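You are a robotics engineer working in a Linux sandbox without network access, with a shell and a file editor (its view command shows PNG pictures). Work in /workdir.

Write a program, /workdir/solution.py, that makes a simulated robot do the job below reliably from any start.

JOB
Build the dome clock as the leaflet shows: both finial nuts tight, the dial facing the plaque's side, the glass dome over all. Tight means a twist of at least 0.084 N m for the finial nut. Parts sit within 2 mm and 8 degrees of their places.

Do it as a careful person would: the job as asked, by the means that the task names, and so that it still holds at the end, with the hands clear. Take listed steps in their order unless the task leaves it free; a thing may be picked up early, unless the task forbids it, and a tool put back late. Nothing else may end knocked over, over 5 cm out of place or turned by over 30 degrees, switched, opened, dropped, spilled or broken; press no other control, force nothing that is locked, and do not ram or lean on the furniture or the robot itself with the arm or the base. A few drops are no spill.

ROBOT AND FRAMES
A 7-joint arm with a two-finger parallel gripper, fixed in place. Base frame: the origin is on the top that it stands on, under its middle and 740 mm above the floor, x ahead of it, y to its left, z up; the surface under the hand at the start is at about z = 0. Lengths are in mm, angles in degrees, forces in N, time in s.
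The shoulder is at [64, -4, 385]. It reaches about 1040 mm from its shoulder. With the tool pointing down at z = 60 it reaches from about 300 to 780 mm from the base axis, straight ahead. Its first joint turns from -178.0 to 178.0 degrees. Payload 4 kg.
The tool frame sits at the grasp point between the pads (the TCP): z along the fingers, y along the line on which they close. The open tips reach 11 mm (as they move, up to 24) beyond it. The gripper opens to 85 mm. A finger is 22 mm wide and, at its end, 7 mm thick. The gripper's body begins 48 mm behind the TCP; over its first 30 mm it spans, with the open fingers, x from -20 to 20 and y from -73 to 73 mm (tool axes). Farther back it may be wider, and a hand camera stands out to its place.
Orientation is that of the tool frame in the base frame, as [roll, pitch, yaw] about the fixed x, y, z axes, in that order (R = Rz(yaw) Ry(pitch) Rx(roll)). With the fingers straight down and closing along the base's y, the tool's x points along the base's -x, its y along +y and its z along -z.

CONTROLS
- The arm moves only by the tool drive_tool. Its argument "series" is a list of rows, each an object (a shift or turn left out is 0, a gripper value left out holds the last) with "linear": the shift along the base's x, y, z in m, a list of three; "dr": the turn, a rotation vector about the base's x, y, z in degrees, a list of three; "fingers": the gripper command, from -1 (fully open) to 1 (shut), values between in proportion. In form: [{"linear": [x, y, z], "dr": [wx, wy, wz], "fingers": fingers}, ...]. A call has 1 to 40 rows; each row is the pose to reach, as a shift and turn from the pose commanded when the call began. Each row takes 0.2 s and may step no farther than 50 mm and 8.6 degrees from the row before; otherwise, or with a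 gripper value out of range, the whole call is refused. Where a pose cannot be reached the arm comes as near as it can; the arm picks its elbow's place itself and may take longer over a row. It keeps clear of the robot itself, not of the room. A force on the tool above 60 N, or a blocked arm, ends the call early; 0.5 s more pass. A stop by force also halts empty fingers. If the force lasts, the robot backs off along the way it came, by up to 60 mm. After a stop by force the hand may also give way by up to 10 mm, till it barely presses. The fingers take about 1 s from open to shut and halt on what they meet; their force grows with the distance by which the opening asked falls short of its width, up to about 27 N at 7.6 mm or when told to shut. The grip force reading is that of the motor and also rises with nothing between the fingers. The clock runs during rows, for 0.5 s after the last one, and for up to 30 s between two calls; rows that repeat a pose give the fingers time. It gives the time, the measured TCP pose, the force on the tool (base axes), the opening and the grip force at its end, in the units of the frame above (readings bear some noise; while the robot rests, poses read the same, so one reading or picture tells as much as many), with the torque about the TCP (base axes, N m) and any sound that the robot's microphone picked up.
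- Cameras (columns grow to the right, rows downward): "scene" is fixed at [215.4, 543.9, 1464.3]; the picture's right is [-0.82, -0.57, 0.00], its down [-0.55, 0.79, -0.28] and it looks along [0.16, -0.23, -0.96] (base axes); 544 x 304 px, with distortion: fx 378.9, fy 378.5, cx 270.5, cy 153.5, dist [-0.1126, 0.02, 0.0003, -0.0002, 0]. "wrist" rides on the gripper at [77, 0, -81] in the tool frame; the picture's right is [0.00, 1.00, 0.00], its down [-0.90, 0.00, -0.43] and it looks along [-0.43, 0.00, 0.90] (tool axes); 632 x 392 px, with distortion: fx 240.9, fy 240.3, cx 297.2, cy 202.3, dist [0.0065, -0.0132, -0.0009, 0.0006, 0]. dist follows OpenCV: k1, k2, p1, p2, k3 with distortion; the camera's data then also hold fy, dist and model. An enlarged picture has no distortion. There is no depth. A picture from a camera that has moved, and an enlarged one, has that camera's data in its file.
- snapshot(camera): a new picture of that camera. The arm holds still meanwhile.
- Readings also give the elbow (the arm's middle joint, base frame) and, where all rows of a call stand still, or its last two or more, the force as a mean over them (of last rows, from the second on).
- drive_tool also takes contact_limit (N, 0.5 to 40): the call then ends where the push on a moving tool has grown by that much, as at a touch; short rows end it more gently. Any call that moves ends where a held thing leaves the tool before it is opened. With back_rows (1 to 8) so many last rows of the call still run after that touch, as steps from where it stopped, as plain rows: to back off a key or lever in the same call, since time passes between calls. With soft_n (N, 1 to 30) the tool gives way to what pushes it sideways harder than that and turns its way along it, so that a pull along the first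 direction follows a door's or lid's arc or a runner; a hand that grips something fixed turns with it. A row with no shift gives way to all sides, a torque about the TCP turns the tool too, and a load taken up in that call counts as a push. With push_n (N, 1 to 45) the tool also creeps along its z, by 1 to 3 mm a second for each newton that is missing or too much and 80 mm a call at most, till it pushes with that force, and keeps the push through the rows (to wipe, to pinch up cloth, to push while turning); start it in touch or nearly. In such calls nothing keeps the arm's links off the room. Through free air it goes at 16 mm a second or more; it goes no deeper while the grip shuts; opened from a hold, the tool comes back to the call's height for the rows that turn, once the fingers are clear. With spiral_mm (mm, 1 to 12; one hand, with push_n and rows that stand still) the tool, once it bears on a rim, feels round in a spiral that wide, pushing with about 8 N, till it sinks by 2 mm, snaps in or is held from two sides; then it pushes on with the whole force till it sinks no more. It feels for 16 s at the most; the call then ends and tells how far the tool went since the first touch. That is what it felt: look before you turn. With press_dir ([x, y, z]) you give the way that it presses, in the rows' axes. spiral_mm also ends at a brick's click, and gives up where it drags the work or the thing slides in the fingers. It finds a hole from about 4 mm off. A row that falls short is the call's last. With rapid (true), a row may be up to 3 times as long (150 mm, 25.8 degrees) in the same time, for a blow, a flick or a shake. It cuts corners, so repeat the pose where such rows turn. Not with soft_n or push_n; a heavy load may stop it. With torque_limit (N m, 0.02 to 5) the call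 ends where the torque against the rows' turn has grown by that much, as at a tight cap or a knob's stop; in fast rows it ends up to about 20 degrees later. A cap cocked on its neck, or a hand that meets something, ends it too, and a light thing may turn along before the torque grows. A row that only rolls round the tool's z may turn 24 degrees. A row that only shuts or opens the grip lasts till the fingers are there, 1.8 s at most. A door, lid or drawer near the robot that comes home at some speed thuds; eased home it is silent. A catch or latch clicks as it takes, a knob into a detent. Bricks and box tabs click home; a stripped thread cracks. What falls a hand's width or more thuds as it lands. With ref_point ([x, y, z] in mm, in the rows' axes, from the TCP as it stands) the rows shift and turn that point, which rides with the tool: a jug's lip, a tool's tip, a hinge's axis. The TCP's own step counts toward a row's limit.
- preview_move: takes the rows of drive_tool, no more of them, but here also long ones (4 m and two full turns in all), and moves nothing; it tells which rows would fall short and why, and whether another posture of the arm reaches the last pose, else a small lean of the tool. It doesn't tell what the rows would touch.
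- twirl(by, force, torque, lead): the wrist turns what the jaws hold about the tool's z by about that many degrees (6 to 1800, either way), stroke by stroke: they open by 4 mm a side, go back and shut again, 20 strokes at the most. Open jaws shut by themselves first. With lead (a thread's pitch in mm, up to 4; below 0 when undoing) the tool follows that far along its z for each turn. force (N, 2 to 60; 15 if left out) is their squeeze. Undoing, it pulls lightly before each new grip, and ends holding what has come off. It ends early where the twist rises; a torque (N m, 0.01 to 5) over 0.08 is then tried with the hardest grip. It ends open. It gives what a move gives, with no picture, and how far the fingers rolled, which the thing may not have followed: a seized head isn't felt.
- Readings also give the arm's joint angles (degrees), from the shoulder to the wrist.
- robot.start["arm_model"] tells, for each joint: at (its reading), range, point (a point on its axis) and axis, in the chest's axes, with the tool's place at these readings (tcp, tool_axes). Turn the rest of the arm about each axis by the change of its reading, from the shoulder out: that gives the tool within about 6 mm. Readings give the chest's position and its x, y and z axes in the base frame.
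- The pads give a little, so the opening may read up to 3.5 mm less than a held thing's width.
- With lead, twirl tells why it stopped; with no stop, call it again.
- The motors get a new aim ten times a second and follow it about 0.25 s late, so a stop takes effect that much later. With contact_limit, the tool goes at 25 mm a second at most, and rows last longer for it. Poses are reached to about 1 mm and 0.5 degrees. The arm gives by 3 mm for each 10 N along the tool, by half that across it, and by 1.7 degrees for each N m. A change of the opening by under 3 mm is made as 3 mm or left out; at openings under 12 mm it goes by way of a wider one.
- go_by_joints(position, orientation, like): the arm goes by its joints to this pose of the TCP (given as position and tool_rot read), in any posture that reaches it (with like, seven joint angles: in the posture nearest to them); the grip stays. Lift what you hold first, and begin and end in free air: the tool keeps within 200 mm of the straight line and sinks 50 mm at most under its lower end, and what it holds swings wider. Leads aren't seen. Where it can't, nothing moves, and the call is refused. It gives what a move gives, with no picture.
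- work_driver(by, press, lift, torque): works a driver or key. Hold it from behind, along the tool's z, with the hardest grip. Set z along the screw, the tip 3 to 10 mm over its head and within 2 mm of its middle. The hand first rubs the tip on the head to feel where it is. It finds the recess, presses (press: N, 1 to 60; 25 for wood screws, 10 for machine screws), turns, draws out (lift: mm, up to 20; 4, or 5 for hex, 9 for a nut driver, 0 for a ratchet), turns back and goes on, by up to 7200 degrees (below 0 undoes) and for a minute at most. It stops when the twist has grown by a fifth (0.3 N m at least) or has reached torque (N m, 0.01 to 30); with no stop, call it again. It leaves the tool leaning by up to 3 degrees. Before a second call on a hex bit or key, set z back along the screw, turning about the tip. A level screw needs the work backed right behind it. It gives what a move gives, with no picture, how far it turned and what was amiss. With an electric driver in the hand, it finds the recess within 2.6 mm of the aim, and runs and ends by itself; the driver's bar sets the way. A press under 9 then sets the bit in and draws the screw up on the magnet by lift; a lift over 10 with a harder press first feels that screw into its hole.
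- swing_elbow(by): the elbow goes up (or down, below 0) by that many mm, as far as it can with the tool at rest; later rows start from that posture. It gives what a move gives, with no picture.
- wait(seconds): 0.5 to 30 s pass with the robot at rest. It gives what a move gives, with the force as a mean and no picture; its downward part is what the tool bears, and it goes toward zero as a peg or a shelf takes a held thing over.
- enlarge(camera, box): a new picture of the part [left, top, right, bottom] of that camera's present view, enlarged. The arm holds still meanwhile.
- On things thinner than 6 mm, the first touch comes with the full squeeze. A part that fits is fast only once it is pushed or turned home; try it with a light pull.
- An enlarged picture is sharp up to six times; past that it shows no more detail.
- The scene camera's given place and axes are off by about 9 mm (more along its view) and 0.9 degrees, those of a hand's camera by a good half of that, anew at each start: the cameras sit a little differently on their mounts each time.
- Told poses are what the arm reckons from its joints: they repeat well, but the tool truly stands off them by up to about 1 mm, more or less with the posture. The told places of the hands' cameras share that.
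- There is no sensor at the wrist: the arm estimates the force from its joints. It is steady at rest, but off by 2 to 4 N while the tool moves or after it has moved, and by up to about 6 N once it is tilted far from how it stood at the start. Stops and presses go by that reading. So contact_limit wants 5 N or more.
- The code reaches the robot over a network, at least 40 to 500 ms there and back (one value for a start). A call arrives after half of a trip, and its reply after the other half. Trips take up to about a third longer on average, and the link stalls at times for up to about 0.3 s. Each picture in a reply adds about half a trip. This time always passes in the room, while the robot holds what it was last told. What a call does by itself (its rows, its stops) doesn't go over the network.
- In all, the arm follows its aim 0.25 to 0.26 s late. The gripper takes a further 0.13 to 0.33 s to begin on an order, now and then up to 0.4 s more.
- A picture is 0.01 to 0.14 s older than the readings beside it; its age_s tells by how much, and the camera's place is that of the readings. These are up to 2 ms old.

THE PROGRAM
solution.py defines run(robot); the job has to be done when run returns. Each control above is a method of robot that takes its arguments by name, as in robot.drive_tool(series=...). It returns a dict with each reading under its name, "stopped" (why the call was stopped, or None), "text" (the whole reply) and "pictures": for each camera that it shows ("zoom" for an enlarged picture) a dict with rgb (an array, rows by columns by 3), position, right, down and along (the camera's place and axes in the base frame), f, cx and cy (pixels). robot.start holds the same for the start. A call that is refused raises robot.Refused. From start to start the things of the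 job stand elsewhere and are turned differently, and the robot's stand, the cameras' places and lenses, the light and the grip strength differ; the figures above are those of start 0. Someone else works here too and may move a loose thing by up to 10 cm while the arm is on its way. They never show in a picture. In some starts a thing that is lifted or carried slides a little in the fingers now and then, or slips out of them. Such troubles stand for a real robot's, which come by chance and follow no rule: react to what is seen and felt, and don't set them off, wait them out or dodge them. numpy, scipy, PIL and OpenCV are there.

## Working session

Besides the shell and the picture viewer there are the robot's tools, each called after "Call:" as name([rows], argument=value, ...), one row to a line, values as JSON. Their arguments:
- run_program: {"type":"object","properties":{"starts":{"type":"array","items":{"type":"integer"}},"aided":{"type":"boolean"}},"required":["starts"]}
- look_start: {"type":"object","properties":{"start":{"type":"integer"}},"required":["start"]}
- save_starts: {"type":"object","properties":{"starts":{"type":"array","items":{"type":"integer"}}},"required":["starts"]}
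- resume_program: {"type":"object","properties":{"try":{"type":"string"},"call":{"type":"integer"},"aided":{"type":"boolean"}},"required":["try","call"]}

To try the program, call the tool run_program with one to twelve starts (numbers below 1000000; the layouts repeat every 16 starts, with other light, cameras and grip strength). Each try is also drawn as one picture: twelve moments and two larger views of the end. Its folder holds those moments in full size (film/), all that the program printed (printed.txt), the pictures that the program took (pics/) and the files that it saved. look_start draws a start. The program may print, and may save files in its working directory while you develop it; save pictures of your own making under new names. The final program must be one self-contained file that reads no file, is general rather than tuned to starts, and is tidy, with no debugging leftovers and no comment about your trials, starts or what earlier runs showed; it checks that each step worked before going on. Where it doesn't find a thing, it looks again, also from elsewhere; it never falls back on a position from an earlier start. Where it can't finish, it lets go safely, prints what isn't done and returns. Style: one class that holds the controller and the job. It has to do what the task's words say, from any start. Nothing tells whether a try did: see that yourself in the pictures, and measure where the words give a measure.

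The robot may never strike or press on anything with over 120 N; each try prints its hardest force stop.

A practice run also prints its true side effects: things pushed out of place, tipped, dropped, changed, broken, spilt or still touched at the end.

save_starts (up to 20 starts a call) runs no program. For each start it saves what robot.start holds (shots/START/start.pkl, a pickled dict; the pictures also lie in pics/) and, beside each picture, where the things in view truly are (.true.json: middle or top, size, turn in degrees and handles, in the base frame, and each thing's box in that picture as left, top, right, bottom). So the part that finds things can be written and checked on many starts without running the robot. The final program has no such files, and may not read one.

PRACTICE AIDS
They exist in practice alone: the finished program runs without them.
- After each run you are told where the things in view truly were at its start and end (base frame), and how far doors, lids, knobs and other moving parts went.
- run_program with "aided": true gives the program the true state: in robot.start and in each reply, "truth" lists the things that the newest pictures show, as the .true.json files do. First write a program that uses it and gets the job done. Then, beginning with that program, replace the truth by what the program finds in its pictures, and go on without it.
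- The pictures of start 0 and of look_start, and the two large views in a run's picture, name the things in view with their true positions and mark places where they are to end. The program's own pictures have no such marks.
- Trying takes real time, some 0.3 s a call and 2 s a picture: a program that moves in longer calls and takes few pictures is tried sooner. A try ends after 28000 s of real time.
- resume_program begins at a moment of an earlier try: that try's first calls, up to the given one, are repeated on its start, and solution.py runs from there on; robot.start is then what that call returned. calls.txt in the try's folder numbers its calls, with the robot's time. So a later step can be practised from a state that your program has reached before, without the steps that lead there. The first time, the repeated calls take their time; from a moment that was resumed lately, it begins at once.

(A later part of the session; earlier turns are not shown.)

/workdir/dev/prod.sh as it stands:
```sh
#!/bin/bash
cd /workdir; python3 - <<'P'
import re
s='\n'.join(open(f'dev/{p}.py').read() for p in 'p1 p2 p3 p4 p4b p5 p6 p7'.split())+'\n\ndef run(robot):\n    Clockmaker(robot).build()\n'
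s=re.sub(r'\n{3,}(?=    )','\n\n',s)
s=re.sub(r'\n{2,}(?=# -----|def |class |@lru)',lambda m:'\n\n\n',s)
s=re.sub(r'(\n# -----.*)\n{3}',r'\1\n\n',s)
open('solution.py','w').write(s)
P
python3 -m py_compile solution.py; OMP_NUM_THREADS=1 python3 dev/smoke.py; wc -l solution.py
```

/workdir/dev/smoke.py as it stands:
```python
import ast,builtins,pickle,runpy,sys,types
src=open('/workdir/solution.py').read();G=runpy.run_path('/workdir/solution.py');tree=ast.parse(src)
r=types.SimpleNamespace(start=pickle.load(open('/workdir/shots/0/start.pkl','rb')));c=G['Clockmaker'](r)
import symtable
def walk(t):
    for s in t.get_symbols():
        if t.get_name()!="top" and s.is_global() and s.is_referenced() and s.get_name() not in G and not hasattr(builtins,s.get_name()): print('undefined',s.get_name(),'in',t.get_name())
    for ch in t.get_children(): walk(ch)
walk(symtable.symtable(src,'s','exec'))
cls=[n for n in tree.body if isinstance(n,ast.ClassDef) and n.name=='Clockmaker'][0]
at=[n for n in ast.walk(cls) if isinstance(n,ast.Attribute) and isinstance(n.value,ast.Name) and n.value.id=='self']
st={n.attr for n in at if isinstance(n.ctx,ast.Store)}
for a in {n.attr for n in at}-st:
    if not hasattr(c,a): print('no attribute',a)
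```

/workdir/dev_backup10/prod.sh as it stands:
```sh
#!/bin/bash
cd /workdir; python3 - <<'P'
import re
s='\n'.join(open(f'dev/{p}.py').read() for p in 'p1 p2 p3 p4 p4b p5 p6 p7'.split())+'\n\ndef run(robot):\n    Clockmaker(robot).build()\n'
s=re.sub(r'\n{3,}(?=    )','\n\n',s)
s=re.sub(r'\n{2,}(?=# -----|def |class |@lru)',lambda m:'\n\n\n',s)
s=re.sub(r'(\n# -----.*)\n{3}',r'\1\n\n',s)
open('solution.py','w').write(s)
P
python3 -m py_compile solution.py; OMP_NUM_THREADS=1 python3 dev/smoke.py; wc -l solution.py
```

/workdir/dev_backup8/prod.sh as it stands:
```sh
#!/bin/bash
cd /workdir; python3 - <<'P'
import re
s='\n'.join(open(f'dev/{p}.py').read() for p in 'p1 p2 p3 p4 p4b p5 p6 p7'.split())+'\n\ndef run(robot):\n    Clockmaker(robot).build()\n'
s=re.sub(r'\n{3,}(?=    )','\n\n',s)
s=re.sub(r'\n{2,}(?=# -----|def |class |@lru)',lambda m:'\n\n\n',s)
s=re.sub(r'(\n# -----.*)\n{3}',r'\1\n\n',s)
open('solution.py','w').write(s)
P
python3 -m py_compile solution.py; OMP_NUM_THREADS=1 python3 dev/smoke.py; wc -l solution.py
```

Call:
run_program(starts=[237,229,234,236,239,240], aided=true)

```text
start 237: the program ran to its end; ended at 537 s after 276 calls; force stops 0; side effects: none; picture: runs/042_start237/film.png
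truly, at the start (base frame, mm): dome clock base middle [470.0, 214.0, 50.0], turned -4.0 degrees; guard cup middle [367.0, -43.0, 7.0], turned 6.0 degrees; pendulum carrier middle [506.0, 324.0, 29.0], turned -94.0 degrees; pendulum ball middle [468.0, 107.0, 8.0], turned -162.0 degrees; column plinth middle [513.0, 7.0, 5.0], turned 45.0 degrees; fluted column middle [235.0, 280.0, 37.0], turned 0.0 degrees; fluted column middle [310.0, 280.0, 37.0], turned 0.0 degrees; clock platform middle [667.0, 171.0, 25.0], turned 2.0 degrees; dome clock movement middle [665.0, -18.0, 27.0], turned -13.0 degrees; dial crest middle [710.0, 232.0, 27.0], turned 2.0 degrees; glass dome middle [824.0, 207.0, 89.0], turned 8.0 degrees; finial nut middle [454.0, 5.0, 7.0], turned 18.0 degrees; finial nut middle [812.0, 378.0, 7.0], turned 93.0 degrees; movement parts board middle [666.0, 201.0, 11.0], turned 2.0 degrees; pendulum parts board middle [280.0, 195.0, 13.0], turned 0.0 degrees
truly, at the end (base frame, mm): dome clock base middle [470.0, 214.0, 50.0], turned -4.0 degrees; guard cup middle [367.0, -43.0, 7.0], turned 6.0 degrees; pendulum carrier middle [489.0, 332.0, 27.0], turned 130.0 degrees; pendulum ball middle [294.0, 234.0, 17.0], turned 86.0 degrees; pendulum ball middle [272.0, 321.0, 8.0], turned 53.0 degrees; pendulum ball middle [468.0, 107.0, 8.0], turned -162.0 degrees; column plinth middle [513.0, 7.0, 5.0], turned 45.0 degrees; fluted column middle [235.0, 280.0, 37.0], turned 0.0 degrees; column plinth middle [241.0, 458.0, 5.0], turned 127.0 degrees; fluted column middle [310.0, 280.0, 37.0], turned 0.0 degrees; clock platform middle [667.0, 171.0, 25.0], turned 2.0 degrees; dome clock movement middle [665.0, -18.0, 27.0], turned -13.0 degrees; dial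 crest middle [462.0, 297.0, 2.0], turned 77.0 degrees; glass dome middle [824.0, 207.0, 89.0], turned 8.0 degrees; finial nut middle [454.0, 5.0, 7.0], turned 18.0 degrees; pendulum parts board middle [280.0, 195.0, 13.0], turned 0.0 degrees
A mishap: there is no clear way for the arm.
A mishap: there is no clear way for the arm.
A mishap: the crest slipped out of the fingers.
Traceback (most recent call last):
  File "solution.py", line 2226, in run
    try: main(c)
         ~~~~^^^
  File "solution.py", line 2265, in main
    c.attempt(first);show('first')
    ~~~~~~~~~^^^^^^^
  File "solution.py", line 2105, in attempt
    step(*arguments)
    ~~~~^^^^^^^^^^^^
  File "solution.py", line 2252, in first
    c.pick(t,way)
    ~~~~~~^^^^^^^
  File "solution.py", line 2190, in w
    spy.log('==',name,show(*a),f'cpu {time.process_time():.0f}')
                      ~~~~^^^^
  File "solution.py", line 2195, in <lambda>
    wrapm('assemble',lambda k,s:k.name);wrapm('pick',lambda t,w:f'{t.kind.name} {t.pose[:3,3]} tilt {angle(t.pose[:3,2],Z):.0f} '+way(w));wrapm('insert',lambda s:c.held.kind.name)
                                                                                                                                  ~~~^^^
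  File "solution.py", line 2194, in way
    def way(w): T=w.tool;return f"c{w.cost:.0f} pitch{w.grip.pitch} hold{w.grip.hold[:3,3]} gap{w.gap} lean{np.degrees(np.arcsin(T[2,0])):.0f}/{np.degrees(np.arcsin(T[2,1])):.0f}"
                  ^^^^^^
AttributeError: 'Record' object has no attribute 'tool'
MB 238 calls 276 cpu 55

start 229: the program ran to its end; ended at 588 s after 314 calls; force stops 0; side effects: none; picture: runs/042_start229/film.png
truly, at the start (base frame, mm): dome clock base middle [464.0, 123.0, 50.0], turned -133.0 degrees; guard cup middle [539.0, 199.0, 12.0], turned 6.0 degrees; pendulum carrier middle [678.0, 251.0, 38.0], turned -141.0 degrees; pendulum ball middle [308.0, 163.0, 8.0], turned -166.0 degrees; pendulum ball middle [602.0, 375.0, 17.0], turned -21.0 degrees; pendulum ball middle [608.0, 81.0, 8.0], turned 120.0 degrees; column plinth middle [436.0, 340.0, 5.0], turned 35.0 degrees; fluted column middle [743.0, 260.0, 37.0], turned -118.0 degrees; column plinth middle [535.0, 375.0, 5.0], turned 31.0 degrees; fluted column middle [708.0, 194.0, 37.0], turned -118.0 degrees; clock platform middle [350.0, -11.0, 25.0], turned -133.0 degrees; dome clock movement middle [354.0, 221.0, 27.0], turned -122.0 degrees; dial crest middle [364.0, -84.0, 27.0], turned -133.0 degrees; glass dome middle [288.0, -243.0, 89.0], turned 161.0 degrees; finial nut middle [450.0, -140.0, 7.0], turned -159.0 degrees; finial nut middle [538.0, -8.0, 7.0], turned -23.0 degrees
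truly, at the end (base frame, mm): dome clock base middle [464.0, 123.0, 50.0], turned -133.0 degrees; guard cup middle [539.0, 199.0, 12.0], turned 6.0 degrees; pendulum carrier middle [678.0, 251.0, 38.0], turned -141.0 degrees; pendulum ball middle [308.0, 163.0, 8.0], turned -166.0 degrees; pendulum ball middle [602.0, 375.0, 17.0], turned -21.0 degrees; column plinth middle [436.0, 340.0, 5.0], turned 35.0 degrees; fluted column middle [743.0, 260.0, 37.0], turned -118.0 degrees; column plinth middle [535.0, 375.0, 5.0], turned 31.0 degrees; fluted column middle [708.0, 194.0, 37.0], turned -118.0 degrees; clock platform middle [350.0, -11.0, 25.0], turned -133.0 degrees; dome clock movement middle [354.0, 221.0, 27.0], turned -122.0 degrees; dial crest middle [312.0, 371.0, 2.0], turned 174.0 degrees; glass dome middle [288.0, -243.0, 89.0], turned 161.0 degrees; pendulum parts board middle [647.0, 260.0, 13.0], turned -118.0 degrees; movement parts board middle [372.0, -31.0, 11.0], turned -133.0 degrees
MB 238 calls 314 cpu 54

start 234: the program ran to its end; ended at 606 s after 321 calls; force stops 0; side effects: none; picture: runs/042_start234/film.png
truly, at the start (base frame, mm): dome clock base middle [486.0, 269.0, 50.0], turned 0.0 degrees; guard cup middle [89.0, 344.0, 7.0], turned -58.0 degrees; pendulum carrier middle [534.0, 160.0, 29.0], turned -151.0 degrees; pendulum ball middle [318.0, 283.0, 17.0], turned 62.0 degrees; pendulum ball middle [220.0, 169.0, 8.0], turned 26.0 degrees; pendulum ball middle [478.0, 357.0, 8.0], turned 73.0 degrees; pendulum ball middle [376.0, 412.0, 17.0], turned 16.0 degrees; column plinth middle [368.0, 73.0, 5.0], turned 117.0 degrees; fluted column middle [246.0, 417.0, 37.0], turned -8.0 degrees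; column plinth middle [278.0, 140.0, 5.0], turned 21.0 degrees; fluted column middle [320.0, 407.0, 37.0], turned -8.0 degrees; clock platform middle [663.0, 232.0, 25.0], turned 0.0 degrees; dome clock movement middle [736.0, 168.0, 36.0], turned -4.0 degrees; dial crest middle [707.0, 292.0, 27.0], turned 0.0 degrees; glass dome middle [855.0, 197.0, 89.0], turned 31.0 degrees; finial nut middle [685.0, 420.0, 7.0], turned -150.0 degrees
truly, at the end (base frame, mm): dome clock base middle [486.0, 269.0, 50.0], turned 0.0 degrees; pendulum carrier middle [534.0, 160.0, 29.0], turned -151.0 degrees; pendulum ball middle [318.0, 283.0, 17.0], turned 62.0 degrees; pendulum ball middle [220.0, 169.0, 8.0], turned 26.0 degrees; pendulum ball middle [478.0, 357.0, 8.0], turned 73.0 degrees; pendulum ball middle [376.0, 412.0, 17.0], turned 16.0 degrees; column plinth middle [368.0, 73.0, 5.0], turned 117.0 degrees; fluted column middle [246.0, 417.0, 37.0], turned -8.0 degrees; column plinth middle [278.0, 140.0, 5.0], turned 21.0 degrees; fluted column middle [320.0, 407.0, 37.0], turned -8.0 degrees; clock platform middle [663.0, 232.0, 25.0], turned 0.0 degrees; dome clock movement middle [736.0, 168.0, 36.0], turned -4.0 degrees; dial crest middle [537.0, 7.0, 2.0], turned -54.0 degrees; glass dome middle [855.0, 197.0, 89.0], turned 31.0 degrees; finial nut middle [685.0, 420.0, 7.0], turned -150.0 degrees; finial nut middle [575.0, 386.0, 7.0], turned 16.0 degrees
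MB 242 calls 321 cpu 57

start 236: the program ran to its end; ended at 738 s after 325 calls; force stops 0; side effects: none; picture: runs/042_start236/film.png
truly, at the start (base frame, mm): dome clock base middle [259.0, 412.0, 50.0], turned -169.0 degrees; guard cup middle [94.0, 404.0, 7.0], turned 142.0 degrees; pendulum carrier middle [116.0, 346.0, 29.0], turned -80.0 degrees; pendulum ball middle [419.0, 541.0, 8.0], turned -24.0 degrees; pendulum ball middle [326.0, 625.0, 17.0], turned 73.0 degrees; pendulum ball middle [146.0, 486.0, 8.0], turned 152.0 degrees; pendulum ball middle [274.0, 754.0, 8.0], turned 105.0 degrees; column plinth middle [369.0, 373.0, 5.0], turned -174.0 degrees; fluted column middle [367.0, 659.0, 37.0], turned -85.0 degrees; column plinth middle [452.0, 655.0, 5.0], turned -137.0 degrees; fluted column middle [373.0, 584.0, 37.0], turned -85.0 degrees; clock platform middle [265.0, 240.0, 25.0], turned -90.0 degrees; dome clock movement middle [458.0, 151.0, 27.0], turned 165.0 degrees; dial crest middle [325.0, 196.0, 27.0], turned -90.0 degrees; glass dome middle [226.0, 40.0, 89.0], turned -74.0 degrees; finial nut middle [143.0, 428.0, 7.0], turned 48.0 degrees
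truly, at the end (base frame, mm): dome clock base middle [259.0, 412.0, 50.0], turned -169.0 degrees; guard cup middle [94.0, 404.0, 7.0], turned 142.0 degrees; pendulum carrier middle [116.0, 346.0, 29.0], turned -80.0 degrees; pendulum ball middle [326.0, 625.0, 17.0], turned 73.0 degrees; pendulum ball middle [146.0, 486.0, 8.0], turned 152.0 degrees; pendulum ball middle [274.0, 754.0, 8.0], turned 105.0 degrees; column plinth middle [369.0, 373.0, 5.0], turned -174.0 degrees; fluted column middle [367.0, 659.0, 37.0], turned -85.0 degrees; column plinth middle [452.0, 655.0, 5.0], turned -137.0 degrees; fluted column middle [373.0, 584.0, 37.0], turned -85.0 degrees; clock platform middle [265.0, 240.0, 25.0], turned -90.0 degrees; dome clock movement middle [458.0, 151.0, 27.0], turned 165.0 degrees; dial crest middle [488.0, -11.0, 2.0], turned -6.0 degrees; glass dome middle [226.0, 40.0, 89.0], turned -74.0 degrees; finial nut middle [143.0, 428.0, 7.0], turned 48.0 degrees; finial nut middle [407.0, 443.0, 7.0], turned 6.0 degrees
MB 238 calls 325 cpu 56

start 239: the program ran to its end; ended at 585 s after 315 calls; force stops 0; side effects: none; picture: runs/042_start239/film.png
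truly, at the start (base frame, mm): dome clock base middle [455.0, 37.0, 50.0], turned -131.0 degrees; guard cup middle [660.0, 73.0, 7.0], turned -49.0 degrees; pendulum carrier middle [579.0, 268.0, 36.0], turned -2.0 degrees; pendulum ball middle [557.0, 380.0, 8.0], turned 106.0 degrees; pendulum ball middle [499.0, 168.0, 8.0], turned 46.0 degrees; pendulum ball middle [579.0, -2.0, 8.0], turned 80.0 degrees; pendulum ball middle [587.0, -48.0, 8.0], turned 49.0 degrees; column plinth middle [524.0, -34.0, 5.0], turned 80.0 degrees; fluted column middle [679.0, 239.0, 37.0], turned -119.0 degrees; column plinth middle [506.0, 258.0, 14.0], turned 67.0 degrees; fluted column middle [642.0, 174.0, 37.0], turned -119.0 degrees; clock platform middle [322.0, -53.0, 25.0], turned -135.0 degrees; dome clock movement middle [363.0, 182.0, 27.0], turned -168.0 degrees; dial crest middle [333.0, -126.0, 27.0], turned -135.0 degrees; glass dome middle [228.0, -219.0, 89.0], turned 61.0 degrees; finial nut middle [381.0, -257.0, 7.0], turned -6.0 degrees
truly, at the end (base frame, mm): dome clock base middle [455.0, 37.0, 50.0], turned -131.0 degrees; guard cup middle [660.0, 73.0, 7.0], turned -49.0 degrees; pendulum carrier middle [579.0, 268.0, 36.0], turned -2.0 degrees; pendulum ball middle [557.0, 380.0, 8.0], turned 106.0 degrees; pendulum ball middle [499.0, 168.0, 8.0], turned 46.0 degrees; fluted column middle [679.0, 239.0, 37.0], turned -119.0 degrees; column plinth middle [506.0, 258.0, 14.0], turned 67.0 degrees; fluted column middle [642.0, 174.0, 37.0], turned -119.0 degrees; dome clock movement middle [363.0, 182.0, 27.0], turned -168.0 degrees; dial crest middle [379.0, 308.0, 2.0], turned -146.0 degrees; finial nut middle [284.0, 75.0, 7.0], turned 26.0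 degrees; pendulum parts board middle [583.0, 242.0, 13.0], turned -119.0 degrees; movement parts board middle [343.0, -74.0, 11.0], turned -135.0 degrees
MB 238 calls 315 cpu 57

start 240: the program ran to its end; ended at 632 s after 314 calls; force stops 0; side effects: none; picture: runs/042_start240/film.png
truly, at the start (base frame, mm): dome clock base middle [486.0, 109.0, 50.0], turned -45.0 degrees; guard cup middle [626.0, 142.0, 7.0], turned 10.0 degrees; pendulum carrier middle [629.0, 357.0, 38.0], turned 113.0 degrees; pendulum ball middle [706.0, 404.0, 8.0], turned -39.0 degrees; pendulum ball middle [370.0, 238.0, 8.0], turned 60.0 degrees; pendulum ball middle [523.0, 470.0, 8.0], turned 22.0 degrees; pendulum ball middle [471.0, 386.0, 8.0], turned 162.0 degrees; column plinth middle [440.0, 239.0, 5.0], turned 80.0 degrees; fluted column middle [668.0, 272.0, 37.0], turned -135.0 degrees; column plinth middle [407.0, 194.0, 5.0], turned 137.0 degrees; fluted column middle [615.0, 219.0, 37.0], turned -135.0 degrees; clock platform middle [295.0, 51.0, 25.0], turned -135.0 degrees; dome clock movement middle [300.0, 298.0, 27.0], turned -152.0 degrees; dial crest middle [307.0, -22.0, 27.0], turned -135.0 degrees; glass dome middle [304.0, -209.0, 89.0], turned -170.0 degrees; finial nut middle [453.0, -45.0, 7.0], turned -30.0 degrees
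truly, at the end (base frame, mm): dome clock base middle [486.0, 109.0, 50.0], turned -45.0 degrees; guard cup middle [626.0, 142.0, 7.0], turned 10.0 degrees; pendulum carrier middle [629.0, 357.0, 38.0], turned 113.0 degrees; pendulum ball middle [370.0, 238.0, 8.0], turned 60.0 degrees; pendulum ball middle [523.0, 470.0, 8.0], turned 22.0 degrees; pendulum ball middle [471.0, 386.0, 8.0], turned 162.0 degrees; clock platform middle [295.0, 51.0, 25.0], turned -135.0 degrees; dome clock movement middle [300.0, 298.0, 27.0], turned -152.0 degrees; dial crest middle [280.0, 428.0, 2.0], turned -146.0 degrees; glass dome middle [304.0, -209.0, 89.0], turned -170.0 degrees; pendulum parts board middle [576.0, 301.0, 13.0], turned -135.0 degrees; movement parts board middle [316.0, 30.0, 11.0], turned -135.0 degrees
MB 239 calls 314 cpu 59
```

```bash
cd /workdir && for s in 237 229 234 236 239 240; do echo "-- $s"; dev/lg 042_start$s 0 9999 'TEST|TROUBLE|!!|== search|== pick|STOP' 170; done
```

```text
-- 237
[219] == pick crest [706 232.63 20.07] tilt 0 c19 pitch45 hold[11.28 0. 27.16] gap13 lean-45/-0 cpu 41
[241] !! TROUBLE in set_down there is no clear way for the arm
[250] !! TROUBLE in set_down there is no clear way for the arm
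[250] !! TROUBLE in recover there is no clear way for the arm
[251] . go_by 0 [600 220 283] [174 38 -179] F [-1 0 0] g 0 q [21 27 -11 112 -100 -17 -100] STOP the held thing left the tool
[251] !! TROUBLE in set_down the crest slipped out of the fingers
[251] !! TROUBLE in recover the crest slipped out of the fingers
[251] == search cpu 50
-- 229
[212] == pick crest [363.39 -85.46 20.16] tilt 0 c14 pitch45 hold[11.28 0. 27.16] gap13 lean-45/0 cpu 40
[252] == search cpu 44
[277] == TEST first [(array([322. 360. 17.]) 144 90)] [([319 363 12] 144)]
[277] == pick crest [321.67 360.21 17.37] tilt 144 c527 pitch-145 hold[-6.31 0. 10.37] gap13 lean1/-0 cpu 49
[313] == TEST again 0 [(array([311. 364. 2.]) 90 0)] [([312 371 2] 90)]
-- 234
[210] == pick crest [707.34 292.16 20 ] tilt 0 c19 pitch45 hold[11.28 0. 27.16] gap13 lean-45/-0 cpu 42
[253] == search cpu 48
[280] == TEST first [(array([458. 59. 17.]) 144 90)] [([460 56 12] 144)]
[280] == pick crest [457.57 58.67 17.23] tilt 144 c528 pitch-140 hold[-7.07 0. 10.95] gap13 lean-4/-0 cpu 52
[298] . drive 10 L7} [523 -1 45] [180 0 -19] F [-2 1 -1] g 4 q [-1 53 -1 103 2 25 -21] STOP row 3: touch
[299] . drive 10 L7} [523 -1 45] [180 0 -19] F [-2 2 -1] g 4 q [-1 53 -1 103 2 25 -21] STOP row 4: touch
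[320] == TEST again 0 [(array([542. 11. 2.]) 90 0)] [([537 7 2] 90)]
-- 236
[216] == pick crest [324.66 195.82 20.13] tilt 0 c22 pitch45 hold[ 7.78 0. 27.16] gap13 lean-45/-0 cpu 41
[260] == search cpu 46
[285] == TEST first [(array([466. 6. 17.]) 144 90)] [([468 2 12] 144)]
[285] == pick crest [465.98 5.52 17.29] tilt 144 c528 pitch-140 hold[-7.07 0. 10.95] gap13 lean-4/0 cpu 51
[324] == TEST again 0 [(array([489. -4. 2.]) 90 0)] [([488 -11 2] 90)]
-- 239
[213] == pick crest [ 333.39 -128.51 20.12] tilt 0 c81 pitch40 hold[ 7.07 0. 27.81] gap13 lean-40/0 cpu 45
[253] == search cpu 47
[278] == TEST first [(array([352. 320. 17.]) 144 90)] [([348 320 12] 144)]
[278] == pick crest [352 320 17.24] tilt 144 c528 pitch-140 hold[-7.07 0. 10.95] gap13 lean-4/0 cpu 52
[314] == TEST again 0 [(array([384. 303. 2.]) 90 0)] [([379 308 2] 90)]
-- 240
[210] == pick crest [308.23 -20.07 20.13] tilt 0 c13 pitch45 hold[11.28 0. 27.16] gap13 lean-45/-0 cpu 45
[250] == search cpu 50
[277] == TEST first [(array([322. 421. 17.]) 144 90)] [([320 423 12] 144)]
[277] == pick crest [321.86 420.96 17.25] tilt 144 c527 pitch-140 hold[-7.07 0. 10.95] gap13 lean-4/-0 cpu 55
[313] == TEST again 0 [(array([283. 423. 2.]) 90 0)] [([280 428 2] 90)]
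```

```bash
cd /workdir && bash dev/prod.sh && cp solution.py prod_v5.py && diff prod_v4.py prod_v5.py; awk 'length>130' solution.py | wc -l
```

```text
2121 solution.py
229a230
>     face: if it is a plate, the direction that is to point up when it lies flat.
233c234
<                  host=None, entry=0.0, drops=(0.7, 3), settles=5.0):
---
>                  host=None, entry=0.0, drops=(0.7, 3), settles=5.0, face=0 * Z):
236c237
<         self.host, self.entry, self.drops, self.settles = host, entry, drops, settles
---
>         self.host, self.entry, self.drops, self.settles, self.face = host, entry, drops, settles, face
291c292
<     host=BASE, entry=13.2, drops=(0.7, 3, 6, 9), settles=60)
---
>     host=BASE, entry=13.2, drops=(0.7, 3, 6, 9), settles=60, face=Z)
314c315
<     host=MOVEMENT, entry=6.0, drops=(0.7, 3, 3.9, 4.6), settles=0)
---
>     host=MOVEMENT, entry=6.0, drops=(0.7, 3, 3.9, 4.6), settles=0, face=Y)
950c951
<         cost = 100 + 3 * np.abs(tilt - 90) + np.degrees(np.arccos(np.abs(ups @ grip.hold[:3, 1]).clip(0, 1)))
---
>         cost = 100 + 4 * np.degrees(np.arccos(np.abs(ups @ grip.hold[:3, :3] @ kind.face).clip(0, 1)))
1731c1732
<         if kind in (CREST, PLATFORM) and carry(thing.pose, grip.point)[2] < ground + 6:  # a thin plate that lies flat
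---
>         if kind.face.any() and carry(thing.pose, grip.point)[2] < ground + 6:  # a thin plate that lies flat
1802a1804,1812
>     def tip_over(self, push, gap):
>         """Lets go of a plate that is held by its faces, and pushes it off its edge with a finger."""
>         cloud = self.obstacles()
>         self.held = self.grip = None
>         self.open_to(gap)
>         self.rise(self.support(self.aim[:3, 3]) + 10 - lowest(hand(round(gap)), self.aim), 5)
>         if self.clear(shift(push) @ self.aim, gap, cloud, 3, 3):
>             self.lower(shift(push) @ self.aim, 4)
> 
1807a1818,1822
>         sideways = self.grip.hold[1, :3] @ kind.face
>         if abs(sideways) > 0.7:
>             push = -25 * np.sign(sideways) * way.tool[:3, 1]
>             self.tip_over(push, way.gap + 4)
>             way.spot = way.spot + push / 2
3
```

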